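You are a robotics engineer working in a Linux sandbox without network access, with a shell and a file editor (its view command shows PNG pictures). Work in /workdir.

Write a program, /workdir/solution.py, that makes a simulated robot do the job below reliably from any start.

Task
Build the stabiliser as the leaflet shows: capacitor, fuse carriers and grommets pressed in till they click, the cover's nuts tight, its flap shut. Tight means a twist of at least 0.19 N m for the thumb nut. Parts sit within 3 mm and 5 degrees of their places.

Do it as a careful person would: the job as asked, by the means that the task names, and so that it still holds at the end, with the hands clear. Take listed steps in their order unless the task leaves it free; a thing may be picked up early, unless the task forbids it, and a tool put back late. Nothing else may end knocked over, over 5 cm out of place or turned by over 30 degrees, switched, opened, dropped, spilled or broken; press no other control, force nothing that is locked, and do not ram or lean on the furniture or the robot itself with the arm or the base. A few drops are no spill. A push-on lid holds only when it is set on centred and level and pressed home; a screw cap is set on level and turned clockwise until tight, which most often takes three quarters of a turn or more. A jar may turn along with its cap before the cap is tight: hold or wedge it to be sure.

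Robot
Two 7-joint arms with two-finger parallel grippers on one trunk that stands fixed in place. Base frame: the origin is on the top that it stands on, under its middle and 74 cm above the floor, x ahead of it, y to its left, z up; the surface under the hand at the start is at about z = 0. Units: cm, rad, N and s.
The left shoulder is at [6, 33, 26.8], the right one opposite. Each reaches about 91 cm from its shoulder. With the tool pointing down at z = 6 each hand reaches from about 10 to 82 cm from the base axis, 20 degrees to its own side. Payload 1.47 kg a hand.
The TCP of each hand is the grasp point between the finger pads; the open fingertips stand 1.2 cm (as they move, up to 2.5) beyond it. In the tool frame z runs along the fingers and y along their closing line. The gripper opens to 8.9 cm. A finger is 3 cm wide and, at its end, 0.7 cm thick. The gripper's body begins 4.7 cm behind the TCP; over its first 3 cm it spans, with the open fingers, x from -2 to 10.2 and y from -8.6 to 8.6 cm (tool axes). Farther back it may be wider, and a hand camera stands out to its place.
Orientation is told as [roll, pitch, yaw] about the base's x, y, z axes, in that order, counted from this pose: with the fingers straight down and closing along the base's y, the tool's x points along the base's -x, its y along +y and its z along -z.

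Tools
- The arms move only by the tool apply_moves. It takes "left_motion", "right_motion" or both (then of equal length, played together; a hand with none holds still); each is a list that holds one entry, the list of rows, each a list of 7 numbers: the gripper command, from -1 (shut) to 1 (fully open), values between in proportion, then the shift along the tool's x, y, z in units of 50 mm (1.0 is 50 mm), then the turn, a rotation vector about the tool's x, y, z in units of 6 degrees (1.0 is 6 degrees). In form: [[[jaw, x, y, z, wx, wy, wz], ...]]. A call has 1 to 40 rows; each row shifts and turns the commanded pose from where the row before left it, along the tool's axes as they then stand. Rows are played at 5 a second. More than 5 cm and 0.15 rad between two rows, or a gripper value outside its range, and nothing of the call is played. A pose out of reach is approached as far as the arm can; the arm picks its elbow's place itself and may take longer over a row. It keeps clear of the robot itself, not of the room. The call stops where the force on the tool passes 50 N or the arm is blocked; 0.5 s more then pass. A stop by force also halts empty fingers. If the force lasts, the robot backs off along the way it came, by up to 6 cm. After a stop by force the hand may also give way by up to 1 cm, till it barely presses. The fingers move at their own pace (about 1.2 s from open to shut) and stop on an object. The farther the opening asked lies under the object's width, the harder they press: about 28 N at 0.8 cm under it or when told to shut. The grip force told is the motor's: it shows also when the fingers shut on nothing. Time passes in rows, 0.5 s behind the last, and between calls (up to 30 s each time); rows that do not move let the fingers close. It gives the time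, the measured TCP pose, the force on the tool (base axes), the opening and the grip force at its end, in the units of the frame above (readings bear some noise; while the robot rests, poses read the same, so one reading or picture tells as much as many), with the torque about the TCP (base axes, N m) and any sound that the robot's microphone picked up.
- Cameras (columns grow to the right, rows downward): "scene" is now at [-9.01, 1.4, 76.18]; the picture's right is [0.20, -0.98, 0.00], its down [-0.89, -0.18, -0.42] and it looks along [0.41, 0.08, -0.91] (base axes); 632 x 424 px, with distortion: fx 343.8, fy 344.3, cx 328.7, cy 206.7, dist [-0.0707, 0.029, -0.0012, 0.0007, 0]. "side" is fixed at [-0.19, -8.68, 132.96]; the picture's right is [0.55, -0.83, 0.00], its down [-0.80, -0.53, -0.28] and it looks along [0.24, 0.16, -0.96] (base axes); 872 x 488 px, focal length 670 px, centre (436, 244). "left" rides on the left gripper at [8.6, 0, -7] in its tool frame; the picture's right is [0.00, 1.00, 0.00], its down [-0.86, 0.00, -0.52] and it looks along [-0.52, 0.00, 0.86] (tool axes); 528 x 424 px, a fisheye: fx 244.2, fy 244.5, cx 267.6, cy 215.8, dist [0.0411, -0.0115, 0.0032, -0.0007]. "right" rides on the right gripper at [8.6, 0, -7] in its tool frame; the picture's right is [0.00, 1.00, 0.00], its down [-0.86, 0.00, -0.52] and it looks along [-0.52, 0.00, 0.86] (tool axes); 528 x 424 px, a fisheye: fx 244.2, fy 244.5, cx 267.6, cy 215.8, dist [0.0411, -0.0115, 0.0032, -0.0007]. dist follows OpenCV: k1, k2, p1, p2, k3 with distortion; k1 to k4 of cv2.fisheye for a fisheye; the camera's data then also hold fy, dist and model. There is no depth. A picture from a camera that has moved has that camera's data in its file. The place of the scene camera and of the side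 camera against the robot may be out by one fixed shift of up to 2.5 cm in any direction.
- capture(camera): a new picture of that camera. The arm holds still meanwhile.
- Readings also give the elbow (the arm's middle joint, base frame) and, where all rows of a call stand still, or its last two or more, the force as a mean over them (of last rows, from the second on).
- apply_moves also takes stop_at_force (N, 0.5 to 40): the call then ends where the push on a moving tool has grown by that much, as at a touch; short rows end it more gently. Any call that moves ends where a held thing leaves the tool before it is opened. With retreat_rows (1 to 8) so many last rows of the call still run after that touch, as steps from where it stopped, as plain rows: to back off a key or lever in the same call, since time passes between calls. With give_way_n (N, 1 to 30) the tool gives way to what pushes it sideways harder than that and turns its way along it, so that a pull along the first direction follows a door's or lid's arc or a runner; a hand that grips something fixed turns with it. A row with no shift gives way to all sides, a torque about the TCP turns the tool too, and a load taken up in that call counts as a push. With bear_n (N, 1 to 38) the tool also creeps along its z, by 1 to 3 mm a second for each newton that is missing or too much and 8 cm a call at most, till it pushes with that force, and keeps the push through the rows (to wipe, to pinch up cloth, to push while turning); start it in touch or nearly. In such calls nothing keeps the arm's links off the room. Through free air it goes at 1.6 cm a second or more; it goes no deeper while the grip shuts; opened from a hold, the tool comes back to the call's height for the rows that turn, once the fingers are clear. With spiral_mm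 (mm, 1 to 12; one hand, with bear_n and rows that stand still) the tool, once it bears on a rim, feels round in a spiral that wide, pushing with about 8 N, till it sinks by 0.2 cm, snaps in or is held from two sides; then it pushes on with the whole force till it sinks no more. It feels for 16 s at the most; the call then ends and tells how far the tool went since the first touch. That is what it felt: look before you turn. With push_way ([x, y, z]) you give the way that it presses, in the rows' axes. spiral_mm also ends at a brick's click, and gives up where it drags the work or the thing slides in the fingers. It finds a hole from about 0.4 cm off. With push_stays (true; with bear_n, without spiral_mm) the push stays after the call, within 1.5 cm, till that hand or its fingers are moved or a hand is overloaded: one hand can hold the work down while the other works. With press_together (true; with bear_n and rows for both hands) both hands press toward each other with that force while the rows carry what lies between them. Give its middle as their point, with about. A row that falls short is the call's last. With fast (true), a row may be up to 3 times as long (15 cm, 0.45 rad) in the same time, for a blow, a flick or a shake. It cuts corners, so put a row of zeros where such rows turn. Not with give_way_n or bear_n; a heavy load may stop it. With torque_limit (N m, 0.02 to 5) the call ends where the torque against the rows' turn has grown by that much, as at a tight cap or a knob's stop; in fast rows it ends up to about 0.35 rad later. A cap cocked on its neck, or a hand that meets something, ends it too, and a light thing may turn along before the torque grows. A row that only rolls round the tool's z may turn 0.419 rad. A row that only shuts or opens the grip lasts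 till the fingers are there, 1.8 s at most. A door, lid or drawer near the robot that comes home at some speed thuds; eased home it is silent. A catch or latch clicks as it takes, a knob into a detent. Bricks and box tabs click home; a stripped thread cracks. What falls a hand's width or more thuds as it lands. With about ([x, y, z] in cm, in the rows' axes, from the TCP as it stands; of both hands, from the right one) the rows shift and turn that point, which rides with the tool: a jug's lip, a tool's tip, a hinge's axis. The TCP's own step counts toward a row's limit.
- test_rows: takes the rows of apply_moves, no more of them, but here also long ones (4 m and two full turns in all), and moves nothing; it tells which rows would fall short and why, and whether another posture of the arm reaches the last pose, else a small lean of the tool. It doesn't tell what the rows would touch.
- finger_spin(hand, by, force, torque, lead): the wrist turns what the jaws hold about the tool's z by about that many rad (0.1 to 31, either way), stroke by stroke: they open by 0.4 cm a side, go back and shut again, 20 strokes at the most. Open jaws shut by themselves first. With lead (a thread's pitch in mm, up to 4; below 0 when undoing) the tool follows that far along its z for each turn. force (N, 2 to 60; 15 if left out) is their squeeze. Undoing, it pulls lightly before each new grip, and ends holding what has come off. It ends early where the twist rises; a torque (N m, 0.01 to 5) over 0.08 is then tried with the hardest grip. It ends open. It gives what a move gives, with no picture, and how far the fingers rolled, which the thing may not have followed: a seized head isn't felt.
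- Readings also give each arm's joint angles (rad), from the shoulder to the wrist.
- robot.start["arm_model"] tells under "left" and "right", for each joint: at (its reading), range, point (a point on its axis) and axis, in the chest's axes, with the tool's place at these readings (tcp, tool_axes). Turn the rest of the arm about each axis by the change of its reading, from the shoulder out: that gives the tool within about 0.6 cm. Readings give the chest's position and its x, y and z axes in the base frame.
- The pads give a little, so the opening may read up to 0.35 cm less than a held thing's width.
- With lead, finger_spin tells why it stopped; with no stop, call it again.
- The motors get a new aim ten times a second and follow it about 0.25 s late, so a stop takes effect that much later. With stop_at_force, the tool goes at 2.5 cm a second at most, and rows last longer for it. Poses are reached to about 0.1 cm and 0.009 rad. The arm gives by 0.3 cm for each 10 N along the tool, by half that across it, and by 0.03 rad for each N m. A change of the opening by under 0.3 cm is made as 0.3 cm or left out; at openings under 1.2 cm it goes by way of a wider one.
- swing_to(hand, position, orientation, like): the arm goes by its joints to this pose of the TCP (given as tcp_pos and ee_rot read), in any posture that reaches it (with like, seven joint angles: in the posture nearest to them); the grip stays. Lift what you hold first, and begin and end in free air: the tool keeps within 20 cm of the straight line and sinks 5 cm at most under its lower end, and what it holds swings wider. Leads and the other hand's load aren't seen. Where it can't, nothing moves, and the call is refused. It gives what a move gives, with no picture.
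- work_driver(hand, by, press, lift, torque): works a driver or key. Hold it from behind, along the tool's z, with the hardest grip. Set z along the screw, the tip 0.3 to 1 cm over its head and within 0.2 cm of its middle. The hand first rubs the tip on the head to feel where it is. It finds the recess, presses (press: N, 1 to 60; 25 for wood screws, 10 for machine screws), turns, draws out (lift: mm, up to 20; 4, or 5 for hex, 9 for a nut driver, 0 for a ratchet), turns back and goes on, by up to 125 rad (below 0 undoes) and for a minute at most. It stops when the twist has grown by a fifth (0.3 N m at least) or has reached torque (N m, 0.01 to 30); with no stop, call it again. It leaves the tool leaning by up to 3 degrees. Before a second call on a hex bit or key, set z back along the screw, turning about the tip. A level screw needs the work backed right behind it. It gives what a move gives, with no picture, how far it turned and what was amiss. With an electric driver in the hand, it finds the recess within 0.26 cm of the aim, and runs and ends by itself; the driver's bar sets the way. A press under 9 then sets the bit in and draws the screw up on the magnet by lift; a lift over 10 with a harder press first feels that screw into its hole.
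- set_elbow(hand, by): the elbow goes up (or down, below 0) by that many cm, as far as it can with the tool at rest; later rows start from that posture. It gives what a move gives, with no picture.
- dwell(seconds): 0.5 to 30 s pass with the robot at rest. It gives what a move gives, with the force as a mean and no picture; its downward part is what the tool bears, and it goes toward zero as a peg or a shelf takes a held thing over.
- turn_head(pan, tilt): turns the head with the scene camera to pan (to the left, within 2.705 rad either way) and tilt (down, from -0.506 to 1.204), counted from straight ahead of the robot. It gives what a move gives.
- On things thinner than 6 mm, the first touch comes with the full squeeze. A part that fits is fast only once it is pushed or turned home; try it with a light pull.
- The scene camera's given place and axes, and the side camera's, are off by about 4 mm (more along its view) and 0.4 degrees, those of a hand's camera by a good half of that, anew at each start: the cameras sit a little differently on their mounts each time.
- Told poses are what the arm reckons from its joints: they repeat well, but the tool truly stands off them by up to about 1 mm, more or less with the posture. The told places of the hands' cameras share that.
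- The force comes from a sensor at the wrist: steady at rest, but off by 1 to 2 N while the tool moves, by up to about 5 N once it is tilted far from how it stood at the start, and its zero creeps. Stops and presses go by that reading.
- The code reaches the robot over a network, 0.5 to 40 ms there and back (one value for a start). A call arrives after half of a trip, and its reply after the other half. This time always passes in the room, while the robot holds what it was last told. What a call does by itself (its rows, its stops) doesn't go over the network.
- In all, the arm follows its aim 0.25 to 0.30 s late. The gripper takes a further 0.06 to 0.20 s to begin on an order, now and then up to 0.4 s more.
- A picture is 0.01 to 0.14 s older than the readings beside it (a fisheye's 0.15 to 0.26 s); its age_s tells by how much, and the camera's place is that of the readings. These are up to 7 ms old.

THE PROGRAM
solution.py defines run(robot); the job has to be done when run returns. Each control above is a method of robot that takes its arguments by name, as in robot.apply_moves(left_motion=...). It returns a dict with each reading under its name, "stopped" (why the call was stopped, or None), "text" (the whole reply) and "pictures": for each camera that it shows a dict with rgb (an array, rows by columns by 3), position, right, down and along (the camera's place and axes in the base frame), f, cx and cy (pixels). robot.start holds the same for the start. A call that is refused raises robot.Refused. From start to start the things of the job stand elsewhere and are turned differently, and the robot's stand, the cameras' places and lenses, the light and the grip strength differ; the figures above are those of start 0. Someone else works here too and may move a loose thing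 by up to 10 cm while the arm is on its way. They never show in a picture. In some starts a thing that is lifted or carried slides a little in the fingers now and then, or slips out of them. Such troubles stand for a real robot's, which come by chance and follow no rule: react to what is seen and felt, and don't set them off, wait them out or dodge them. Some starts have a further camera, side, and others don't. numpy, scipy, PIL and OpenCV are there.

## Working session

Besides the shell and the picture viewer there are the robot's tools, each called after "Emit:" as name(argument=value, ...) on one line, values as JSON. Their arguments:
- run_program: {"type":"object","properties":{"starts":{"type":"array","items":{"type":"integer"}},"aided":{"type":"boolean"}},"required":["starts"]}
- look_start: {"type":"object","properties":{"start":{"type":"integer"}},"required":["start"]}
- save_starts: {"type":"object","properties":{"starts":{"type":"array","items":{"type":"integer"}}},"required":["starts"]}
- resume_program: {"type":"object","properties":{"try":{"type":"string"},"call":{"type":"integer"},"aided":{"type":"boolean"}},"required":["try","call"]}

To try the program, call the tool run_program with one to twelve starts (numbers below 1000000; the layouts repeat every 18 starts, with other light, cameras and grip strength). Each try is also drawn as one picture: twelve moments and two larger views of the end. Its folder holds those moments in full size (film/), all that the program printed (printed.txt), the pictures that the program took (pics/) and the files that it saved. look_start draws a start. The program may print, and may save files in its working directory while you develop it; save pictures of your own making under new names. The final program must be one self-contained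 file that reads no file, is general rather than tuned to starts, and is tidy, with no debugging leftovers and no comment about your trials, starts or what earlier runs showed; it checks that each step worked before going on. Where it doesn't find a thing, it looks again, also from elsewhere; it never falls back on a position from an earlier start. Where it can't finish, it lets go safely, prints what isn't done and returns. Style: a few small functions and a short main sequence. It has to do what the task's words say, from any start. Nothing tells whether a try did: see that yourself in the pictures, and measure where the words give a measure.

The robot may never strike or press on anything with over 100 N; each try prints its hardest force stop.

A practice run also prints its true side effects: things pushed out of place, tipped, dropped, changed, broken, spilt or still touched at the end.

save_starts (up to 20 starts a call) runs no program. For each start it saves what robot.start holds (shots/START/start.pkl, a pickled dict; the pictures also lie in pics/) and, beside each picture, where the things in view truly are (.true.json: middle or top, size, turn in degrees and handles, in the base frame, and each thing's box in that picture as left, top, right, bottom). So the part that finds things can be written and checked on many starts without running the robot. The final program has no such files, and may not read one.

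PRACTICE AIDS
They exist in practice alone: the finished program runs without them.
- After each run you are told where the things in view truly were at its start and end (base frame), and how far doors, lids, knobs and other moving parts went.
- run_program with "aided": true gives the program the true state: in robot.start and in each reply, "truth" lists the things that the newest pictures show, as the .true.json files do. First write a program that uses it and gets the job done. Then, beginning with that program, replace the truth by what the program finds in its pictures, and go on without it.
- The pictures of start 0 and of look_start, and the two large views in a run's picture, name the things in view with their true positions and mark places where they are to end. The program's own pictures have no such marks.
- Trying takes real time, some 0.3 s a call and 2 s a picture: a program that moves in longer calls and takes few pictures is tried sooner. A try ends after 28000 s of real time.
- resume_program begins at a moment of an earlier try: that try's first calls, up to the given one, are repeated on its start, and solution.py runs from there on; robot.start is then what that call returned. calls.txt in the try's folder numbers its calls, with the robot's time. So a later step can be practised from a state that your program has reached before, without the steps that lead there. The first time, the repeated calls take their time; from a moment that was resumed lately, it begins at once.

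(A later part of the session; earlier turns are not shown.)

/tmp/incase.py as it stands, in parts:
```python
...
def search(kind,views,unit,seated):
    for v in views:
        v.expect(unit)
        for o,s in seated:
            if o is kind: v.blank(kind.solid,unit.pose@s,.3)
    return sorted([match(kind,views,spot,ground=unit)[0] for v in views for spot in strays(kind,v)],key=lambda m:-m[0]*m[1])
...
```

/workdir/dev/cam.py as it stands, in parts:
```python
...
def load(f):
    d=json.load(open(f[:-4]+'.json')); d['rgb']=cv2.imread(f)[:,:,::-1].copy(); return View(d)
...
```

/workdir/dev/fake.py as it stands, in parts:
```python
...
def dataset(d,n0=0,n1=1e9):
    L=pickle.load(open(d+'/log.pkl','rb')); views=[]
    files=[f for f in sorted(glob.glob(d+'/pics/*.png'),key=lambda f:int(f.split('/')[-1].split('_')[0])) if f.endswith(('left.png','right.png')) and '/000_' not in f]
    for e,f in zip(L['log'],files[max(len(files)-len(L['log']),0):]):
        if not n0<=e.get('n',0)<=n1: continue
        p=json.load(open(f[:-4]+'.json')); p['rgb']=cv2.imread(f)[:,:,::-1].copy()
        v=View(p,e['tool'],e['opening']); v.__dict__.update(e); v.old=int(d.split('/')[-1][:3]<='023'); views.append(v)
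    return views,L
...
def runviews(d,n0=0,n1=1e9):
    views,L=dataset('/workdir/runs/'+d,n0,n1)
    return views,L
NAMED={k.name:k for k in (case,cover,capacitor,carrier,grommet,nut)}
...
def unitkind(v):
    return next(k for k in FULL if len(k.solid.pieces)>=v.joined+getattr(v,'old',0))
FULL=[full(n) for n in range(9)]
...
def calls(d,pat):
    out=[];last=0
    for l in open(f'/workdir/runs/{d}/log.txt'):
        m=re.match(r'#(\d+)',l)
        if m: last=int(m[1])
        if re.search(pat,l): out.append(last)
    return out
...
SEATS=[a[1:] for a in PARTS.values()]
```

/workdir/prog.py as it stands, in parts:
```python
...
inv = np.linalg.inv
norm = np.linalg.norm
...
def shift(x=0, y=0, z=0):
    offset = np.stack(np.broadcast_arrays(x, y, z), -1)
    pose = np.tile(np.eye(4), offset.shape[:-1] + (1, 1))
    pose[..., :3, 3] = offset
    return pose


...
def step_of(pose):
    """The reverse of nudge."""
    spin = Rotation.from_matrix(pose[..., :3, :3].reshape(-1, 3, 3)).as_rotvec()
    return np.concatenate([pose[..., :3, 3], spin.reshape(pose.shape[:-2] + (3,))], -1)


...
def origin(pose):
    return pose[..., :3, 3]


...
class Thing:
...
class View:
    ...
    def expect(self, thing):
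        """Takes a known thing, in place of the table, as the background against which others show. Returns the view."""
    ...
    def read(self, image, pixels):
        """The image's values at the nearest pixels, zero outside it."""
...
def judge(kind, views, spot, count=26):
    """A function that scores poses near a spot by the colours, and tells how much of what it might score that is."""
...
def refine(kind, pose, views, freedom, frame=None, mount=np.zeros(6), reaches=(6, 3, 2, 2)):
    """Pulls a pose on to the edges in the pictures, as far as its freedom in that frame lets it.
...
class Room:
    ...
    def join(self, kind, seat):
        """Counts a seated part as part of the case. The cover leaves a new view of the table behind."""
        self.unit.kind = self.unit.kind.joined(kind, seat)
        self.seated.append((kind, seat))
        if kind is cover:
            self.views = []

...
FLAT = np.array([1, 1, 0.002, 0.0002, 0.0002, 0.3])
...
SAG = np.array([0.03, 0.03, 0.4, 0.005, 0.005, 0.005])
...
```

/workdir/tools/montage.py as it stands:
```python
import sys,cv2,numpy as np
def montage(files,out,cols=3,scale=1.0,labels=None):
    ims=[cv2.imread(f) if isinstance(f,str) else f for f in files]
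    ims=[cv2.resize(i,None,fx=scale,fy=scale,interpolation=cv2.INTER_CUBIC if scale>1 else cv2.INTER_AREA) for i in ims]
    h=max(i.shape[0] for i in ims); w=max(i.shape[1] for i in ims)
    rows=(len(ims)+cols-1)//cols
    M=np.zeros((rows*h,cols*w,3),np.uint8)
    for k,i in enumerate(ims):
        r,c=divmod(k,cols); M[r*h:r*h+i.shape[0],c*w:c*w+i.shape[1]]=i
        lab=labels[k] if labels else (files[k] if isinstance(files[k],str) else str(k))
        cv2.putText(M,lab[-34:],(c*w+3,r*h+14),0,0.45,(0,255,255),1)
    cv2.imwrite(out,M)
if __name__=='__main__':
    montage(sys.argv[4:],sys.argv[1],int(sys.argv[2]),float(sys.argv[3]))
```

```bash
cd /workdir; cat src/d_fitting.py | sed -n '/^def trace/,$p'; cat > /tmp/hb.py <<'E'
from fake import *
import glob
NAME={'cover':'painted cover','capacitor':'capacitor','fuse carrier':'fuse carrier','grommet':'cable grommet','nut':'thumb nut','thumb nut':'thumb nut'}
out=[]
for d in sorted(glob.glob('/workdir/runs/02[0-7]*')):
    try: L=pickle.load(open(d+'/log.pkl','rb'))
    except FileNotFoundError: continue
    ns=[e['n'] for e in L['log'] if e['caller']=='check_hold']
    last=None
    for n in ns:
        v=dataset(d,n,n)[0][0]
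        kind=NAMED[v.held[0]]; pose=v.tool@v.held[1]; c=Thing(kind,pose).centre
        ts=[t for t in v.truth if t['name']==NAME[kind.name]]
        if not ts: continue
        t=min(ts,key=lambda t:norm(np.array(t['centre'])-c))
        out.append((d.split('/')[-1],n,kind.name,pose,t,v))
        v.truth=None
        for a in ('colour','green','clear'): pass
    print(d,len(ns),flush=True,end='; ')
import copy
small=[(d,n,k,p,t) for d,n,k,p,t,v in out]
pickle.dump(small,open('/tmp/hb.pkl','wb'))
E
sed -i 's/out.append((d.split(.\/.)\[-1\],n,kind.name,pose,t,v))/out.append((d.split("\/")[-1],n,kind.name,pose,t,None))/' /tmp/hb.py; tools/py /tmp/hb.py | tail -c 300
```

```text
def trace(kind, pose, view, reach):
    """Points on the shape's visible edges, the ways across them, and the pixels at which the picture has them."""
    starts, ends = kind.strokes[reach > 2]
    points = (starts + ends) / 2
    pixels, along = view.project(place(pose, points)), view.project(place(pose, ends)) - view.project(place(pose, starts))
    across = along[:, ::-1] * [1, -1] / (norm(along, axis=1, keepdims=True) + 1e-9)
    depths, paints = kind.solid.cast(pose[None], origin(view.pose), view.rays(pixels + np.multiply.outer([-0.5, 0.5], across)))
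    sides = kind.solid.paints[paints]
    vague = np.isin(sides, ("shade", "blue"))
    keep = ((sides[0] != sides[1]) & (sides != "any").all(0) & ~vague.all(0) & (depths.max(0) > norm(place(pose, points) - origin(view.pose), axis=1) - 0.3)
            & view.read(view.clear, pixels + np.multiply.outer([-2, 2], across)).all(0) & (norm(along, axis=1) > 0.6))
    points, pixels, across, sides, vague = points[keep], pixels[keep], across[keep], sides[:, keep], vague[:, keep]
    if not len(points):
        return points, across, pixels
    offsets = np.arange(-reach - 1.5, reach + 1.6, 0.5)
    line = (pixels[:, None] + offsets[:, None] * across[:, None]).astype(np.float32)
    rgb, colours = (cv2.remap(image, line, None, cv2.INTER_CUBIC) for image in (view.rgb, view.colour))
    left, right = alike = np.full((2,) + line.shape[:2], 0.3)
    for name in set(sides[~vague]):
        alike[sides == name] = likeness(colours, name)[np.nonzero(sides == name)[1]] + 0.003
    lean = np.log(left / right)
    slope = norm(rgb[:, 4:] - rgb[:, :-4], axis=-1)
    before, at, after = slope[:, :-2], slope[:, 1:-1], slope[:, 2:]
    merit = at * (at >= before) * (at > after) * np.clip(lean[:, 1:-5] - lean[:, 5:-1], 0, 1) * np.sqrt(left[:, :-6] * right[:, 6:])
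    peak = offsets[3:-3] + 0.25 * (after - before) / np.maximum(2 * at - before - after, 1e-6)
    offset = np.where(merit.max(1) > 0.3, peak[np.arange(len(peak)), merit.argmax(1)], 99)
    return points, across, pixels + offset[:, None] * across


def refine(kind, pose, views, freedom, frame=None, mount=np.zeros(6), reaches=(6, 3, 2, 2)):
    """Pulls a pose on to the edges in the pictures, as far as its freedom in that frame lets it.

    Returns the pose, the share of its edges that were met, and a correction of the camera's mount within the given freedom."""
    frame = shift(*place(pose, [kind.solid.centre])[0]) if frame is None else frame
    scale, state = np.r_[freedom, mount], np.zeros(12)

    def seen(view, states):
        return view.pose @ inv(nudge(states[..., 6:] * mount)) @ inv(view.pose) @ frame @ nudge(states[..., :6] * freedom) @ inv(frame) @ pose

    for reach in reaches:
        traces = [trace(kind, seen(view, state), view, reach) for view in views]
        weight = np.concatenate([np.full(len(points), 150 / (len(points) + 30)) for points, _, _ in traces])
        for tolerance in (0.8 * reach, 0.5 * reach + 0.5, 0.3 * reach + 0.9):
            states = state + 0.01 * np.eye(13, 12, -1)
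            misfit = np.hstack([((view.project(place(seen(view, states), points)) - target) * across).sum(-1)
                                for view, (points, across, target) in zip(views, traces)])
            slopes = (misfit[1:] - misfit[0]) / 0.01
            pull = slopes * weight / (1 + (misfit[0] / tolerance) ** 2) ** 2
            state = state - np.linalg.solve(pull @ slopes.T + np.eye(12), pull @ misfit[0] + state)
    step = state * scale
    return frame @ nudge(step[:6]) @ inv(frame) @ pose, (abs(misfit[0]) < 1).sum() / (len(weight) + 5), nudge(step[6:])


def spots(kind, views, count):
    """The likeliest places for a thing: where a top view of it fits the maps of its telling colours, above all the last."""
    steps = np.arange(-int(kind.size / CELL) - 3, int(kind.size / CELL) + 4) * CELL
    rays = np.stack(np.meshgrid(steps, steps, [-200], indexing="ij"), -1).reshape(-1, 3)
    tops = kind.rough.paints[kind.rough.cast(chain(around(24), kind.rests), [0, 0, 200], rays)[1]].reshape(-1, len(steps), len(steps))
    fits = []
    for colour, height in kind.signs:
        points, shown, seen = FLOOR + [0, 0, height], 0, 0.3
        for view in views:
            pixels = view.project(points)
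            distance = norm(points - origin(view.pose), axis=-1)
            weight = view.read(view.clear, pixels) * (view.read(view.depth, pixels) > distance) * (30 / distance) ** 3
            shown, seen = shown + weight * likeness(view.read(view.colour, pixels), colour), seen + weight
        fits.append(np.max([cv2.filter2D(shown / seen, -1, mask / mask.sum() - ~mask / (~mask).sum(), borderType=cv2.BORDER_CONSTANT)
                            for mask in tops == colour if mask.any()], 0).clip(0))
    fit = np.sqrt(fits[-1] * (0.75 * fits[0] + 0.25 * fits[-1]))
    peaks = (fit == ndimage.maximum_filter(fit, len(steps) // 4 + 2)) & (fit > 0.07)
    return FLOOR[peaks][np.argsort(-fit[peaks])[:count]] + [0, 0, kind.solid.centre[2]]


def strays(kind, view, count=3):
    """The places on the view's background thing that show most of a part's colours."""
    gains = np.max([evidence(view.colour, view.usual, name) for name, _ in kind.signs], 0) * view.clear * (view.depth < 1e3)
    blobs = ndimage.gaussian_filter(gains.clip(0), 8)
    peaks = np.argwhere((blobs == ndimage.maximum_filter(blobs, 31)) & (blobs > 0.1) & (view.depth < 1e3))
    peaks = peaks[np.argsort(-blobs[tuple(peaks.T)])[:count]]
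    return origin(view.pose) + view.rays(peaks[:, ::-1]) * (ndimage.minimum_filter(view.depth, 9)[tuple(peaks.T)][:, None] - 1.5)


def best_views(kind, views, spot, count=3):
    """The views that show most of what lies at a spot."""
    points = spot + 0.6 * kind.size * around(12)[:, :3, 0]
    merit = np.array([view.read(view.clear, view.project(points)).mean() ** 2 / norm(spot - origin(view.pose)) ** 2 for view in views])
    return [views[k] for k in np.argsort(-merit)[:count] if merit[k] >= 0.2 * merit.max()]
tart49 1; /workdir/runs/026_start51 6; /workdir/runs/027_start37 8; /workdir/runs/027_start38 8; /workdir/runs/027_start40 8; /workdir/runs/027_start41 8; /workdir/runs/027_start42 9; /workdir/runs/027_start43 8; /workdir/runs/027_start48 5; /workdir/runs/027_start49 8; /workdir/runs/027_start51 9; 
```

```bash
cd /workdir; cat > /tmp/hb2.py <<'E'
from fake import *
D=pickle.load(open('/tmp/hb.pkl','rb'))
import collections
rows=[]
SL=np.array([.3,.01,.3,.002,.08,.002])
for d,n,k,pose,t in D:
    kind=NAMED[k]; c=Thing(kind,pose).centre; tc=np.array(t['centre'])
    if kind is cover: tc=tc+[0,0,0]
    v=dataset('/workdir/runs/'+d,n,n)[0][0]
    s0=refine(kind,pose,[v],SAG*1e-3,reaches=(2,))[1]
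    p1,s1,_=refine(kind,pose,[v],SAG,reaches=(9,6,3,2))
    fr=shift(*c)@shift(*-origin(v.tool))@v.tool
    p2,s2,_=refine(kind,pose,[v],SL,frame=fr,reaches=(9,6,3,2))
    rows.append(dict(d=d,n=n,k=k,e0=(tc-c)@v.tool[:3,:3],tilt=t['tilt'],s0=s0,s1=s1,s2=s2,m1=(Thing(kind,p1).centre-c)@v.tool[:3,:3],m2=step_of(inv(fr)@p2@inv(pose)@fr),down=-v.tool[2,:3],t0=np.degrees(np.arccos(abs(pose[2,2]))),t2=np.degrees(np.arccos(min(1,abs(p2[2,2]))))))
pickle.dump(rows,open('/tmp/hb2.pkl','wb'))
E
tools/py /tmp/hb2.py; cat > /tmp/hb3.py <<'E'
import pickle,numpy as np
np.set_printoptions(precision=2,suppress=True)
R=pickle.load(open('/tmp/hb2.pkl','rb'))
for k in sorted({r['k'] for r in R}):
    rs=[r for r in R if r['k']==k]
    if k=='cover': 
        print(k,len(rs),'tilts',[ (r['d'],r['tilt'],round(r['t2']),round(r['s0'],2),round(r['s2'],2)) for r in rs if r['tilt']>1 or r['t2']>2]); continue
    ok=[r for r in rs if np.linalg.norm(r['e0'][[0,2]])<.25 and min(r['tilt'],180-r['tilt'])<3]
    m=np.array([r['m2'][[0,2,4]]*[1,1,57] for r in ok]); 
    print(k,len(rs),'unslid',len(ok),'false fit rms',np.sqrt((m**2).mean(0)),'max',abs(m).max(0),'s0',np.percentile([r['s0'] for r in ok],[0,10,50]),'gain',np.percentile([r['s2']-r['s0'] for r in ok],[50,90,100]))
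    for r in rs:
        if not any(r is o for o in ok): print('   ',r['d'],r['n'],'true',r['e0'][[0,2]],r['tilt'],'down',r['down'][[0,2]],f"s0 {r['s0']:.2f} sag",r['m1'][[0,2]],f"{r['s1']:.2f} free",r['m2'][[0,2]],f"{r['t2']:.0f} {r['s2']:.2f}")
E
python /tmp/hb3.py
```

```text
capacitor 58 unslid 58 false fit rms [0.32 0.28 3.89] max [1.06 1.07 8.98] s0 [0.02 0.2  0.41] gain [0.18 0.36 0.59]
cover 30 tilts [('021_start0', 0, 2, np.float64(0.04), np.float64(0.3)), ('021_start0', 4, 3, np.float64(0.16), np.float64(0.84)), ('026_start51', 5, 5, np.float64(0.08), np.float64(0.82)), ('027_start37', 0, 2, np.float64(0.56), np.float64(0.23)), ('027_start42', 1, 2, np.float64(0.45), np.float64(0.32)), ('027_start51', 1, 3, np.float64(0.15), np.float64(0.37)), ('027_start51', 2, 4, np.float64(0.1), np.float64(0.39))]
fuse carrier 146 unslid 84 false fit rms [0.13 0.12 1.67] max [0.3  0.44 4.85] s0 [0.15 0.22 0.44] gain [0.31 0.58 0.67]
    020_start0 120 true [-0.03 -0.1 ] 90 down [0.34 0.94] s0 0.22 sag [-0.1  -0.14] 0.45 free [-0.39  0.22] 88 0.80
    020_start0 142 true [-0.03  0.22] 3 down [0.57 0.82] s0 0.40 sag [0.01 0.08] 0.63 free [-0.22  0.3 ] 1 0.65
    020_start0 148 true [-0.31  0.15] 9 down [0.57 0.82] s0 0.33 sag [-0.13 -0.14] 0.50 free [-0.51  0.26] 6 0.77
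    020_start0 154 true [-0.43 -0.16] 23 down [0.57 0.82] s0 0.16 sag [-0.25 -0.33] 0.53 free [-0.61 -0.01] 10 0.70
    020_start0 160 true [-0.24 -0.83] 56 down [0.57 0.82] s0 0.11 sag [-0.08 -0.12] 0.19 free [ 0.13 -0.23] 3 0.14
    020_start0 166 true [-0.1  -0.78] 57 down [0.57 0.82] s0 0.17 sag [-0.21 -0.31] 0.37 free [-0.69 -0.  ] 16 0.44
    020_start0 172 true [ 0.51 -0.83] 64 down [0.57 0.82] s0 0.40 sag [0.01 0.01] 0.45 free [ 0.11 -0.02] 22 0.47
    020_start0 178 true [ 0.16 -0.77] 69 down [0.56 0.83] s0 0.31 sag [-0.03 -0.03] 0.40 free [-0.22  0.12] 22 0.45
    020_start0 184 true [ 0.3  -0.84] 71 down [0.57 0.82] s0 0.33 sag [-0.01 -0.04] 0.42 free [ 0.29 -0.25] 25 0.45
    020_start1 64 true [0.07 0.02] 90 down [-0.  1.] s0 0.35 sag [ 0.01 -0.18] 0.37 free [-0.25  0.24] 85 0.80
    020_start1 91 true [ 0.24 -0.09] 0 down [0.57 0.82] s0 0.74 sag [0.01 0.02] 0.77 free [-0.    0.03] 1 0.79
    020_start2 100 true [ 0.5  -0.52] 5 down [-0.57  0.82] s0 0.18 sag [ 0.05 -0.28] 0.60 free [ 0.31 -0.18] 11 0.68
    020_start2 106 true [ 0.25 -0.49] 5 down [-0.57  0.82] s0 0.34 sag [-0.05 -0.17] 0.53 free [ 0.12 -0.22] 11 0.65
    020_start2 112 true [ 0.24 -0.43] 6 down [-0.57  0.82] s0 0.70 sag [ 0.05 -0.06] 0.69 free [ 0.08 -0.11] 12 0.70
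    020_start3 80 true [-0.1   0.18] 90 down [0.34 0.94] s0 0.30 sag [0.07 0.21] 0.35 free [-0.79  0.99] 86 0.73
    020_start7 78 true [0.25 0.21] 3 down [0.71 0.71] s0 0.26 sag [0.16 0.16] 0.77 free [0.07 0.35] 5 0.71
    020_start7 84 true [-0.21  0.11] 5 down [0.71 0.71] s0 0.15 sag [-0.19 -0.11] 0.44 free [-0.52  0.31] 1 0.83
    020_start7 90 true [-0.16 -0.04] 12 down [0.71 0.71] s0 0.15 sag [-0.15 -0.08] 0.28 free [-0.51  0.34] 2 0.82
    020_start7 96 true [-0.2  -0.14] 24 down [0.71 0.71] s0 0.17 sag [-0.26 -0.28] 0.53 free [-0.6   0.65] 6 0.62
    020_start7 102 true [-0.05 -0.22] 24 down [0.71 0.71] s0 0.43 sag [-0.01  0.  ] 0.51 free [-0.47  0.74] 9 0.55
    020_start7 108 true [-0.09 -0.2 ] 25 down [0.7  0.71] s0 0.62 sag [0.01 0.01] 0.61 free [-0.48  0.66] 7 0.69
    020_start7 114 true [-0.08 -0.25] 24 down [0.7  0.71] s0 0.56 sag [0.   0.02] 0.60 free [-0.51  0.69] 7 0.66
    020_start7 120 true [-0.11 -0.22] 25 down [0.71 0.71] s0 0.59 sag [-0.02 -0.01] 0.59 free [-0.54  0.67] 7 0.61
    020_start7 129 true [ 0.08 -0.03] 59 down [-0.61  0.79] s0 0.13 sag [-0.28  0.84] 0.62 free [-0.18  0.76] 90 0.60
    020_start7 169 true [0.16 0.02] 90 down [-0.  1.] s0 0.23 sag [-0.02  0.15] 0.32 free [-0.4   0.51] 83 0.74
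    020_start7 186 true [-0.09  0.13] 3 down [0.71 0.71] s0 0.54 sag [-0.09 -0.02] 0.53 free [-0.4   0.39] 1 0.75
    020_start7 192 true [0.19 0.26] 3 down [0.7  0.71] s0 0.25 sag [0.12 0.17] 0.72 free [-0.02  0.31] 4 0.74
    020_start7 198 true [-0.22  0.14] 10 down [0.7  0.71] s0 0.15 sag [-0.17 -0.15] 0.55 free [-0.45  0.19] 8 0.84
    020_start7 204 true [-0.37 -0.07] 23 down [0.7  0.71] s0 0.11 sag [-0.26 -0.28] 0.42 free [-0.72  0.19] 18 0.75
    020_start7 210 true [ 0.13 -0.09] 25 down [0.7  0.71] s0 0.43 sag [-0.07 -0.01] 0.57 free [-0.27  0.19] 19 0.75
    020_start7 216 true [ 0.15 -0.18] 29 down [0.7  0.71] s0 0.33 sag [-0.09 -0.04] 0.55 free [-0.39  0.25] 22 0.64
    020_start7 222 true [-0.21 -1.03] 63 down [0.7  0.71] s0 0.10 sag [-0.03 -0.03] 0.14 free [ 0.28 -0.3 ] 20 0.10
    020_start7 228 true [-0.32 -1.  ] 76 down [0.7  0.71] s0 0.13 sag [0.09 0.09] 0.17 free [ 0.22 -0.08] 19 0.18
    020_start7 236 true [-0.43 -1.04] 29 down [-0.87  0.5 ] s0 0.10 sag [-0.28  0.14] 0.10 free [ 0.2  -0.27] 86 0.12
    020_start7 287 true [-0.2   0.13] 7 down [0.57 0.82] s0 0.38 sag [-0.11 -0.17] 0.50 free [-0.48  0.24] 3 0.83
    020_start7 293 true [-0.22 -0.08] 17 down [0.57 0.82] s0 0.11 sag [-0.19 -0.25] 0.57 free [-0.38 -0.06] 6 0.55
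    020_start7 299 true [-0.33 -0.67] 49 down [0.57 0.82] s0 0.12 sag [-0.16 -0.24] 0.18 free [-0.01 -0.34] 10 0.19
    020_start7 305 true [-0.07 -0.73] 54 down [0.57 0.82] s0 0.17 sag [-0.28 -0.42] 0.38 free [-0.62 -0.08] 14 0.46
    020_start7 311 true [ 0.45 -0.62] 59 down [0.57 0.82] s0 0.40 sag [0.01 0.03] 0.41 free [-0.27  0.29] 18 0.41
    020_start7 317 true [ 0.5  -0.77] 60 down [0.58 0.82] s0 0.38 sag [ 0.01 -0.01] 0.40 free [-0.1  0.1] 17 0.41
    020_start7 323 true [ 0.26 -0.65] 63 down [0.57 0.82] s0 0.36 sag [-0.03 -0.02] 0.40 free [-0.19  0.11] 15 0.43
    020_start9 103 true [-0.02 -0.07] 90 down [-0.  1.] s0 0.37 sag [-0.05 -0.05] 0.62 free [-0.27  0.15] 89 0.66
    021_start0 209 true [0.14 0.08] 90 down [-0.  1.] s0 0.51 sag [-0.03  0.2 ] 0.44 free [-0.41  0.5 ] 84 0.72
    021_start10 160 true [-0.02  0.03] 90 down [0. 1.] s0 0.39 sag [-0.04  0.11] 0.48 free [-0.02  0.07] 87 0.62
    021_start13 144 true [-0.04 -0.12] 90 down [-0.  1.] s0 0.07 sag [-0.02 -0.09] 0.41 free [-0.67  0.44] 86 0.77
    021_start2 138 true [ 0.01 -0.13] 3 down [-0.57  0.82] s0 0.29 sag [-0.15 -0.14] 0.73 free [ 0.36 -0.64] 1 0.67
    021_start5 944 true [-0.09 -0.05] 90 down [-0.  1.] s0 0.08 sag [-0.01 -0.29] 0.55 free [-0.25 -0.07] 90 0.36
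    021_start6 147 true [ 0.12 -0.05] 90 down [0.34 0.94] s0 0.26 sag [-0.05 -0.04] 0.38 free [-0.23  0.13] 88 0.54
    021_start9 97 true [-7.33  4.7 ] 90 down [-0.34  0.94] s0 0.51 sag [-0.12  0.06] 0.69 free [-0.26  0.21] 88 0.78
    021_start9 118 true [16.99  1.79] 180 down [0.57 0.82] s0 0.66 sag [-0.04 -0.01] 0.87 free [-0.1   0.05] 1 0.89
    023_start11 691 true [-0.79 -0.86] 180 down [0.7  0.71] s0 0.28 sag [-0.02  0.  ] 0.34 free [-0.24  0.11] 6 0.50
    023_start12 621 true [0.26 0.17] 4 down [0.7  0.71] s0 0.18 sag [0.24 0.21] 0.71 free [0.25 0.28] 4 0.71
    023_start12 629 true [-0.05 -0.02] 3 down [0.71 0.71] s0 0.60 sag [0.02 0.02] 0.74 free [0.01 0.06] 4 0.73
    023_start12 637 true [-0.04  0.  ] 3 down [0.7  0.71] s0 0.71 sag [0.01 0.01] 0.76 free [-0.    0.04] 4 0.72
    023_start12 699 true [0.41 0.48] 3 down [0.57 0.82] s0 0.09 sag [-0.06 -0.1 ] 0.16 free [ 0.01 -0.19] 2 0.13
    023_start12 707 true [0.43 0.46] 4 down [0.57 0.82] s0 0.11 sag [-0.09 -0.13] 0.13 free [-0.3   0.11] 4 0.16
    023_start12 715 true [0.4  0.51] 3 down [0.58 0.82] s0 0.07 sag [0.01 0.01] 0.21 free [ 0.02 -0.02] 2 0.08
    024_start52 405 true [-0.04  0.34] 4 down [0.57 0.82] s0 0.40 sag [0.04 0.13] 0.63 free [-0.17  0.38] 2 0.78
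    026_start37 104 true [0.03 0.27] 0 down [0.71 0.71] s0 0.27 sag [0.08 0.14] 0.62 free [-0.08  0.4 ] 3 0.73
    026_start51 227 true [0.2  0.34] 0 down [0.57 0.82] s0 0.28 sag [0.18 0.31] 0.79 free [0.11 0.41] 2 0.86
    027_start42 198 true [-0.21  0.42] 6 down [0.58 0.82] s0 0.31 sag [0.02 0.09] 0.45 free [-0.38  0.52] 4 0.78
    027_start51 158 true [0.26 0.11] 2 down [0.7  0.71] s0 0.36 sag [0.12 0.13] 0.77 free [0.07 0.25] 4 0.70
grommet 107 unslid 78 false fit rms [0.3  0.34 4.49] max [ 0.95  1.03 14.75] s0 [0.08 0.17 0.32] gain [0.16 0.24 0.43]
    020_start1 284 true [0.03 0.28] 0 down [0. 1.] s0 0.12 sag [0.   0.16] 0.31 free [-0.48  0.88] 17 0.30
    021_start0 779 true [-0.06 -0.  ] 19 down [-0.32  0.95] s0 0.49 sag [-0.05  0.13] 0.53 free [-0.04  0.05] 4 0.44
    021_start0 867 true [0.01 0.3 ] 0 down [0. 1.] s0 0.35 sag [-0.    0.23] 0.41 free [-0.19  0.39] 8 0.45
    021_start0 1024 true [-0.14  0.29] 8 down [-0.14  0.99] s0 0.41 sag [-0.03  0.15] 0.42 free [-0.21  0.31] 4 0.45
    021_start0 1270 true [ 0.11 -0.09] 11 down [-0.19  0.98] s0 0.54 sag [-0.01  0.03] 0.54 free [-0.26  0.22] 12 0.62
    021_start0 1511 true [0.12 0.01] 6 down [-0.1  1. ] s0 0.45 sag [-0.03  0.25] 0.35 free [-0.36  0.6 ] 3 0.41
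    021_start0 2000 true [ 0.02 -0.01] 16 down [-0.27  0.96] s0 0.29 sag [-0.04  0.16] 0.52 free [ 0.1  -0.12] 4 0.33
    021_start13 386 true [0.06 0.1 ] 12 down [0.53 0.85] s0 0.44 sag [0.02 0.02] 0.45 free [-0.1   0.27] 11 0.67
    021_start6 491 true [-0.12  0.05] 12 down [0.53 0.85] s0 0.19 sag [-0.13 -0.22] 0.61 free [-0.08 -0.13] 8 0.39
    023_start1 274 true [0.07 0.28] 0 down [0. 1.] s0 0.21 sag [-0.02  0.2 ] 0.37 free [-0.27  0.39] 10 0.48
    023_start7 450 true [0.21 0.14] 0 down [0.55 0.84] s0 0.37 sag [0.13 0.2 ] 0.78 free [0.06 0.27] 1 0.81
    023_start7 460 true [0.19 0.19] 0 down [0.55 0.84] s0 0.36 sag [0.13 0.21] 0.78 free [0.09 0.26] 0 0.74
    024_start36 300 true [-0.05  0.34] 0 down [-0.  1.] s0 0.34 sag [-0.01  0.25] 0.46 free [-0.14  0.35] 3 0.54
    024_start39 347 true [ 0.49 -0.49] 0 down [-0.  1.] s0 0.61 sag [0.01 0.03] 0.59 free [ 0.04 -0.01] 1 0.58
    024_start39 357 true [ 0.46 -0.37] 1 down [-0.  1.] s0 0.42 sag [-0.01  0.17] 0.52 free [-0.08  0.27] 1 0.62
    024_start39 437 true [ 0.49 -0.58] 0 down [-0.  1.] s0 0.55 sag [-0.01 -0.01] 0.58 free [-0.12  0.1 ] 1 0.59
    024_start39 447 true [ 0.55 -0.63] 0 down [-0.01  1.  ] s0 0.55 sag [-0.01 -0.01] 0.54 free [ 0.01 -0.04] 1 0.49
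    024_start39 540 true [0.01 0.31] 0 down [0. 1.] s0 0.47 sag [-0.   0.2] 0.40 free [-0.21  0.56] 7 0.47
    024_start46 300 true [ 0.55 -0.66] 1 down [0. 1.] s0 0.59 sag [-0.01 -0.02] 0.60 free [-0.15  0.13] 1 0.59
    024_start46 310 true [ 0.54 -0.68] 0 down [-0.  1.] s0 0.48 sag [-0.01 -0.05] 0.58 free [-0.16  0.08] 0 0.53
    024_start46 391 true [ 0.33 -0.28] 0 down [0. 1.] s0 0.55 sag [0.   0.05] 0.57 free [0.02 0.04] 1 0.60
    024_start46 401 true [ 0.27 -0.28] 0 down [0. 1.] s0 0.49 sag [-0.01  0.05] 0.60 free [-0.06  0.09] 0 0.57
    024_start47 239 true [ 0.56 -0.63] 1 down [0. 1.] s0 0.46 sag [ 0.   -0.06] 0.51 free [ 0.04 -0.08] 1 0.53
    024_start47 249 true [ 0.62 -0.63] 1 down [0. 1.] s0 0.43 sag [0.01 0.01] 0.49 free [0. 0.] 1 0.50
    024_start50 217 true [ 0.42 -0.4 ] 1 down [-0.01  1.  ] s0 0.44 sag [-0.   -0.07] 0.46 free [-0.15  0.1 ] 1 0.53
    024_start50 227 true [ 0.38 -0.45] 1 down [-0.01  1.  ] s0 0.43 sag [-0.01 -0.05] 0.45 free [ 0.06 -0.19] 1 0.48
    024_start52 520 true [ 0.39 -0.35] 0 down [0. 1.] s0 0.36 sag [-0.    0.01] 0.35 free [-0.08  0.06] 2 0.37
    024_start52 530 true [ 0.42 -0.38] 0 down [-0.  1.] s0 0.28 sag [ 0.01 -0.02] 0.41 free [ 0.06 -0.05] 1 0.28
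    027_start38 148 true [0.01 0.28] 0 down [-0.  1.] s0 0.21 sag [-0.03  0.16] 0.56 free [-0.25  0.43] 1 0.57
thumb nut 92 unslid 83 false fit rms [0.15 0.12 1.19] max [0.53 0.28 2.73] s0 [0.06 0.31 0.63] gain [0.11 0.5  0.75]
    020_start1 345 true [0.12 0.01] 25 down [0.09 1.  ] s0 0.67 sag [ 0. -0.] 0.69 free [-0.  0.] 25 0.70
    020_start1 478 true [ 0.38 -0.22] 1 down [-0.  1.] s0 0.46 sag [0.05 0.03] 0.83 free [ 0.21 -0.15] 3 0.83
    020_start1 484 true [ 0.25 -0.21] 0 down [0. 1.] s0 0.82 sag [ 0.03 -0.03] 0.82 free [ 0.16 -0.17] 3 0.85
    020_start1 490 true [ 0.27 -0.16] 0 down [-0.  1.] s0 0.79 sag [ 0.02 -0.02] 0.87 free [ 0.11 -0.11] 3 0.88
    020_start1 617 true [ 0.08 -0.07] 3 down [0.04 1.  ] s0 0.33 sag [-0.02 -0.09] 0.78 free [-0.08 -0.03] 0 0.74
    020_start1 704 true [ 0.15 -0.09] 22 down [-0.38  0.93] s0 0.79 sag [-0.01  0.01] 0.89 free [-0.01  0.02] 25 0.88
    020_start1 747 true [-0.01 -0.08] 79 down [0.34 0.94] s0 0.33 sag [-0.01  0.04] 0.29 free [ 0.15 -0.23] 73 0.52
    020_start1 849 true [ 0.01 -0.07] 25 down [-0.87  0.5 ] s0 0.22 sag [-0.34  0.14] 0.91 free [-0.24  0.03] 25 0.78
    021_start5 1192 true [-0. -0.] 25 down [0.14 0.97] s0 0.37 sag [-0.01 -0.05] 0.48 free [ 0.22 -0.35] 29 0.53
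```

```bash
cd /workdir; cat > /tmp/pd.py <<'E'
import glob,re
for f in sorted(glob.glob('/workdir/runs/02[0-7]*/log.txt')):
    L=open(f).read().split('\n'); step=''
    for i,l in enumerate(L):
        if l.startswith('== STEP'): step=l.split()[3]
        if 'PROBE press_down 27N' in l and 'snap' not in l:
            pre=[x for x in L[max(0,i-14):i+1] if 'PROBE press_down' in x][-6:]
            hs=' '.join(re.search(r'end \[(.*?)\]',x)[1].split()[2]+('*' if ' stop' in x else '') for x in pre)
            xy=re.search(r'end \[(.*?)\]',l)[1].split()[:2]
            off=[x for x in L[max(0,i-20):i] if 'OFFER' in x]
            nxt=[]
            for x in L[i+1:i+60]:
                if 'PROBE press_down' in x: nxt.append(x)
                if x.startswith('== ') or 'TROUBLE' in x: break
            res=next((re.search(r'down (\d+)N',x)[1]+'N snap' for x in nxt if 'snap' in x),'FAIL')
            print(f.split('/')[-2],step[:4],off[-1].strip()[6:] if off else '','|',hs,xy,res)
E
python /tmp/pd.py; grep -h "PROBE press_down" runs/02[4-7]*/log.txt | grep snap | awk '{print $3}' | sort | uniq -c | tr '\n' ' '
```

```text
     10 12N       8 15N       2 17N      23 18N      25 21N       5 22N      20 24N       7 27N Traceback (most recent call last):
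  File "/tmp/pd.py", line 8, in <module>
    hs=' '.join(re.search(r'end \[(.*?)\]',x)[1].split()[2]+('*' if ' stop' in x else '') for x in pre)
  File "/tmp/pd.py", line 8, in <genexpr>
    hs=' '.join(re.search(r'end \[(.*?)\]',x)[1].split()[2]+('*' if ' stop' in x else '') for x in pre)
                ~~~~~~~~~~~~~~~~~~~~~~~~~~~~~~~~~~~~~~~~^^^
IndexError: list index out of range
```

```bash
cd /workdir; sed -i "s/re.search(r'end \\\\\[(.\*?)\\\\\]',x)\[1\].split()\[2\]/re.findall(r'-?\\\\d+\\\\.\\\\d*',x.split('end')[1])[2]/" /tmp/pd.py; grep -n "hs=" /tmp/pd.py; python /tmp/pd.py
```

```text
8:            hs=' '.join(re.findall(r'-?\d+\.\d*',x.split('end')[1])[2]+('*' if ' stop' in x else '') for x in pre)
021_start13 fuse 1+ 0.00,0.00:0.62 | 0.62* 0.61* 0.63* 0.61* 0.58* 0.57* ['-0.04', '-0.01'] FAIL
021_start2 fuse 6+ -0.11,-0.09:0.57 | 0.24* 0.22* 0.23* 0.23* 0.22* 0.18* ['-0.28', '-0.11'] FAIL
023_start11 fuse 1.12 s0.54 + | 0.54* 0.54* 0.54* 0.54* 0.54* 0.54* ['0.18', '-0.3'] FAIL
023_start11 fuse 0.31 + | 0.08* 0.09* 0.09* 0.1* 0.08* 0.07* ['0.11', '-0.05'] FAIL
023_start16 capa 1.30 s0.41 + | 0.4* 0.39* 0.38* 0.36* 0.35* 0.28* ['0.69', '0.06'] FAIL
024_start36 fuse 0.63 + | 0.52* 0.54* 0.52* 0.49* 0.51* 0.47* ['0.06', '-0.'] 22N snap
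024_start36 fuse 1.19 s0.54 + | 0.47* 0.46* 0.48* 0.46* 0.47* 0.47* ['-0.19', '-0.04'] 22N snap
024_start45 fuse 0.58 + | 0.57* 0.58* 0.58* 0.58* 0.54* 0.54* ['0.03', '0.04'] 17N snap
024_start46 fuse 1.00 s0.44 + | 0.43* 0.43* 0.42* 0.42* 0.41* 0.4* ['0.22', '-0.04'] 22N snap
024_start47 fuse 1.16 s0.57 + | 0.58* 0.56* 0.54* 0.55* 0.52* 0.38* ['0.16', '-0.14'] 12N snap
024_start47 fuse 1.01 s0.32 + | 0.28* 0.28* 0.29* 0.26* 0.18* 0.18* ['0.29', '0.09'] 22N snap
024_start50 fuse 1.07 s0.53 + | 0.53* 0.44* 0.45* 0.31* 0.34* 0.22* ['-0.05', '-0.02'] 12N snap
026_start51 fuse 0.62 + | 0.49* 0.5* 0.48* 0.49* 0.48* 0.36* ['0.02', '0.16'] 12N snap
027_start37 fuse 0.56 + | 0.56* 0.56* 0.55* 0.52* 0.51* 0.41* ['0.04', '-0.11'] 17N snap
027_start41 fuse 1.11 b1.10 s0.51 + | 0.5* 0.51* 0.51* 0.5* 0.42* 0.27* ['-0.08', '0.14'] 12N snap
027_start42 fuse 1.32 b1.31 s1.30 s0.41 + | 0.39* 0.4* 0.38* 0.27* 0.26* 0.25* ['0.72', '-0.07'] FAIL
027_start43 fuse 0.62 + | 0.61* 0.61* 0.61* 0.64* 0.63* 0.58* ['-0.07', '0.11'] 22N snap
```

```bash
cd /workdir; sed -n '1,/^def trace/p' src/d_fitting.py | head -75; sed -n '/def take/,/def frames/p;/def line/,$p' src/f_arm.py; sed -n '/def expect/,/^def /p' src/c_pictures.py | head -30; grep -n -A8 "def joined" src/*.py
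```

```text
# ---------------------------------------------------------------------------- fitting shapes to pictures

def about(pose, point, steps):
    """The pose, shifted and turned about one of its points by steps in the room's axes."""
    pivot = shift(*np.moveaxis(place(pose, [point])[..., 0, :], -1, 0))
    return pivot @ nudge(steps) @ inv(pivot) @ pose


def judge(kind, views, spot, count=26):
    """A function that scores poses near a spot by the colours, and tells how much of what it might score that is."""
    samples, limit = [], 0
    for view in views:
        steps = np.linspace(-1, 1, count) * (1.1 * kind.size + 0.7) * view.focus[0] / norm(spot - origin(view.pose))
        pixels = view.project(spot) + np.reshape(np.meshgrid(steps, steps), (2, -1)).T
        pixels = pixels[view.read(view.clear, pixels)]
        colours, usual, behind = (view.read(image, pixels) for image in (view.colour, view.usual, view.depth))
        table = {name: evidence(colours, usual, name) for name in set(kind.rough.paints)}
        gains = np.array([table[name] for name in kind.rough.paints[:-1]] + [0 * usual])
        samples.append((origin(view.pose), view.rays(pixels), behind, gains))
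        limit += np.max([table[name] for name, _ in kind.signs if name in table], 0, initial=0).sum()

    def verdict(poses):
        total, area = 0, 0
        for eye, rays, behind, gains in samples:
            depth, paint = kind.rough.cast(poses, eye, rays)
            paint[depth > behind + 0.4] = -1
            total, area = total + gains[paint, np.arange(len(rays))].sum(1), area + (paint >= 0).sum(1)
        return total / (np.maximum(area, limit) + 10), total
    return verdict


def settle(kind, poses, ground):
    """The poses, lifted out of the table, or else set down on a thing."""
    if ground is None:
        return shift(z=-np.minimum(place(poses, kind.solid.corners)[..., 2].min(1), 0)) @ poses
    balls = kind.rough.balls(0.4)
    return shift(z=ground.kind.solid.support(place(inv(ground.pose) @ poses, balls[:, :3]), balls[:, 3])) @ poses


def match(kind, views, spot, heights=(0,), ground=None):
    """For each way that a thing may lie near a spot, the best first: its score, how well it explains the colours, and its pose.

    Given heights above the table to start from, or something that it has fallen on, the thing may also lie raised and tilted."""
    verdict, random = judge(kind, views, spot), np.random.default_rng(0)
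    tilt = 0.3 if ground else 0.07 * any(heights)
    spread = np.array([0.6, 0.6, 0.5 * any(heights), tilt, tilt, min(0.3, 1.2 / kind.size)])
    best = []
    for rest in kind.rests:
        poses = settle(kind, chain(shift(*spot[:2], np.array(heights)), around(18), rest), ground)
        score = verdict(poses)[1]
        for scale in np.repeat([1, 0.6, 0.35, 0.2, 0.1], 2 if tilt else 1):
            keep = np.argsort(-score)[:int(3 + 6 * scale)]
            fresh = about(poses[random.choice(keep, 50)], kind.solid.centre, random.normal(size=(50, 6)) * spread * scale)
            fresh[:len(keep)] = about(poses[keep], kind.solid.middle[0], [0, 0, 0, 0, 0, np.pi])
            fresh = settle(kind, fresh, ground)
            poses, score = np.vstack([poses[keep], fresh]), np.r_[score[keep], verdict(fresh)[1]]
        best.append(poses[score.argmax()])
    quality, score = verdict(np.array(best))
    return [(score[k], quality[k], best[k]) for k in np.argsort(-score)]


def trace(kind, pose, view, reach):
    def take(self, reply):
        self.reply = reply
        self.room.heard += " ".join(line for line in reply["text"].splitlines() if "heard" in line)
        self.pose = shift(*reply[self.side + "_tcp_pos"]) @ DOWN
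        self.pose[:3, :3] = Rotation.from_euler("xyz", reply[self.side + "_ee_rot"]).as_matrix() @ DOWN[:3, :3]
        self.joints = np.array(reply[self.side + "_joint angles"])
        self.width, self.force = reply[self.side + "_gripper_width"], np.array(reply[self.side + "_force"])
        if self.held and (self.width < 0.6 or "left the tool" in reply["text"]):
            self.held = None
            raise Trouble("the part slipped out of the fingers")

    def frames(self, joints):
    def line(self, goal, opening=None, pace=2.5, pause=1, **options):
        """Moves the tool straight to a pose, by pace cm a row. Tells whether it got there unhindered."""
        self.opening = self.opening if opening is None else opening
        step = step_of(inv(self.pose) @ goal)
        count = int(min(max(norm(step[:3]) / pace, 25 * norm(step[3:]) / pace), 36)) + 1
        shifts = Rotation.from_rotvec(np.arange(count)[:, None] / count * step[3:]).inv().apply(step[:3] / count)
        jaw = float(np.clip(2 * self.opening / OPEN - 1, -1, 1))
        rows = [[jaw, *(row / 5).tolist(), *(np.degrees(step[3:]) / count / 6).tolist()] for row in shifts]
        self.take(self.robot.apply_moves(**{self.side + "_motion": [rows + [[jaw] + [0] * 6] * pause]}, **options))
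        return not self.reply["stopped"] and "out of reach" not in self.reply["text"]

    def grip(self, opening):
        self.opening = opening
        row = [float(np.clip(2 * opening / OPEN - 1, -1, 1))] + [0] * 6
        self.take(self.robot.apply_moves(**{self.side + "_motion": [[row] * 3]}))

    def picture(self):
        """Lets the arm come to rest, as a picture is a little older than its readings, and takes one."""
        self.take(self.robot.dwell(seconds=0.5))
        return View(self.robot.capture(camera=self.side)["pictures"][self.side], self.pose, self.width, self.mount)


def between(centres, radii, others, other_radii):
    """The least gap between two sets of balls."""
    squares = (centres ** 2).sum(-1)[..., None] + (others ** 2).sum(-1)[:, None] - 2 * centres @ np.swapaxes(others, 1, 2)
    return (np.sqrt(abs(squares)) - radii[:, None] - other_radii).min((1, 2))
    def expect(self, thing):
        """Takes a known thing, in place of the table, as the background against which others show. Returns the view."""
        rays, towards = self.rays(np.indices(self.size).T), thing.centre - origin(self.pose)
        near = norm(np.cross(rays, towards), axis=-1) < thing.kind.size
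        (self.depth[near],), (paint,) = thing.kind.solid.cast(thing.pose[None], origin(self.pose), rays[near])
        names = np.full(near.shape, "", object)
        names[near] = np.where(paint < 0, "", thing.kind.solid.paints[paint])
        for name in set(names[near]) - {""}:
            alike = (name, "black", "soot") if name in ("any", "shade") else (name,)
            self.usual[names == name] = np.max([density(self.colour[names == name], key) for key in alike], 0)
        return self

    def table_colour(self, pixels):
        tone = pixels @ TONES.T
        green = np.array([4.4, 0.16, 0.05])
        for width in (0.09, 0.06, 0.05, 0.05):
            pick = norm((tone - green)[:, 1:] * [1.7, 1], axis=1) < width
            green = np.median(tone[pick], 0) if pick.sum() > 100 else green
        return inv(TONES) @ green

    def project(self, points):
        """Pixels of points; what lies behind the camera goes far outside the picture."""
        local = (points - origin(self.pose)) @ self.pose[:3, :3]
        off_axis = np.hypot(local[..., 0], local[..., 1]) + 1e-9
        angle = np.arctan2(off_axis, local[..., 2])
        k, r = self.bend, angle if self.fisheye else np.tan(np.minimum(angle, 1.5))
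        s = r * r
        r = r * (1 + s * (k[0] + s * (k[1] + s * (k[2] + s * k[3]))) if self.fisheye else 1 + s * (k[0] + s * k[1]))
        return local[..., :2] * (np.where(angle < 1.2, r, 9) / off_axis)[..., None] * self.focus + self.centre

src/b_parts.py:59:    def joined(self, part, seat):
src/b_parts.py-60-        """This kind with a part in it."""
src/b_parts.py-61-        pieces = [(colour if part is cover else "any", low + origin(seat), high + origin(seat), is_round)
src/b_parts.py-62-                  for colour, low, high, is_round in part.solid.pieces]
src/b_parts.py-63-        signs, holds = ([("white", 6.8)], [(width, seat @ grip) for width, grip in part.holds]) if part is cover else (self.signs, self.holds)
src/b_parts.py-64-        return Kind(self.name, Solid(*self.solid.pieces, *pieces), signs, holds=holds)
src/b_parts.py-65-
src/b_parts.py-66-
src/b_parts.py-67-class Thing:
```

```bash
cd /workdir; cat > /tmp/sb.py <<'E'
from fake import *
import glob,collections
R=collections.defaultdict(list)
for d in sorted(glob.glob('/workdir/runs/02[47]*')):
    d=d.split('/')[-1]
    for n in calls(d,'INCASE')[:4]:
        vs=[v for v in runviews(d,n-7,n)[0] if v.caller=='look'][-2:]
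        if len(vs)<2 or unitkind(vs[0]) in FULL[6:]: continue
        unit=Thing(case,vs[0].unit)
        for v in vs: v.expect(unit)
        for kind,seat in SEATS[:5]:
            P=Thing(kind,unit.pose@seat)
            full=any(norm(np.array(t['centre'])-P.centre)<.6 for v in vs for t in v.truth)
            q=judge(kind,vs,P.centre)(P.pose[None])[0][0]; s=refine(kind,P.pose,vs,FLAT*.1,reaches=(3,2))[1]
            R[kind.name,full].append((q,s))
for k,v in sorted(R.items()): v=np.array(v); print(k,len(v),'q',np.percentile(v[:,0],[0,10,50,90,100]),'share',np.percentile(v[:,1],[0,10,50,90,100]))
E
tools/py /tmp/sb.py
python - <<'E'
import glob,re,collections
R=collections.defaultdict(list)
for f in sorted(glob.glob('/workdir/runs/02[3-7]*/log.txt')):
    L=open(f).read().split('\n')
    for i,l in enumerate(L):
        if l.startswith('== STEP'): step=l.split()[3]
        if 'OFFER' in l and l.endswith('+'):
            p=[x for x in L[i-2:i] if 'PROBE' in x][-1]
            a=[float(x) for x in re.findall(r'-?\d+\.\d*',p.split(' to ' if ' to ' in p else 'end')[1])[:2]]
            nxt=next(x for x in L[i:]+['== '] if x.startswith('== ') or 'TROUBLE' in x)
            R[step].append((round((a[0]**2+a[1]**2)**.5,2),'TROUBLE' in nxt))
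for k,v in R.items(): print(k,len(v),sorted(v)[-8:])
E
```

```text
('capacitor', False) 1 q [-0.28 -0.28 -0.28 -0.28 -0.28] share [0.32 0.32 0.32 0.32 0.32]
('capacitor', True) 21 q [0.34 0.42 0.55 0.64 0.69] share [0.61 0.65 0.69 0.74 0.87]
('fuse carrier', False) 23 q [-0.66 -0.65 -0.61 -0.51 -0.3 ] share [0.12 0.16 0.25 0.4  0.47]
('fuse carrier', True) 21 q [0.5  0.55 0.61 0.73 0.78] share [0.42 0.48 0.52 0.66 0.72]
('grommet', False) 39 q [-0.57 -0.57 -0.53 -0.42 -0.36] share [0.05 0.07 0.12 0.19 0.29]
('grommet', True) 5 q [0.45 0.47 0.55 0.57 0.57] share [0.63 0.65 0.78 0.79 0.8 ]
capacitor 29 [(0.16, False), (0.17, False), (0.17, False), (0.2, False), (0.43, False), (0.45, False), (0.56, False), (0.72, False)]
fuse 52 [(0.26, False), (0.26, False), (0.28, False), (0.3, False), (0.32, False), (0.34, False), (0.36, False), (0.74, True)]
grommet 44 [(0.08, False), (0.09, False), (0.09, False), (0.09, False), (0.09, False), (0.1, False), (0.11, False), (0.15, False)]
call 3 [(0.11, False), (0.18, False), (0.21, False)]
cover 17 [(0.14, False), (0.15, False), (0.17, False), (0.19, False), (0.22, False), (0.24, False), (0.51, False), (0.68, False)]
thumb 34 [(0.18, False), (0.19, False), (0.21, False), (0.22, False), (0.24, False), (0.31, False), (0.42, True), (0.63, False)]
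```

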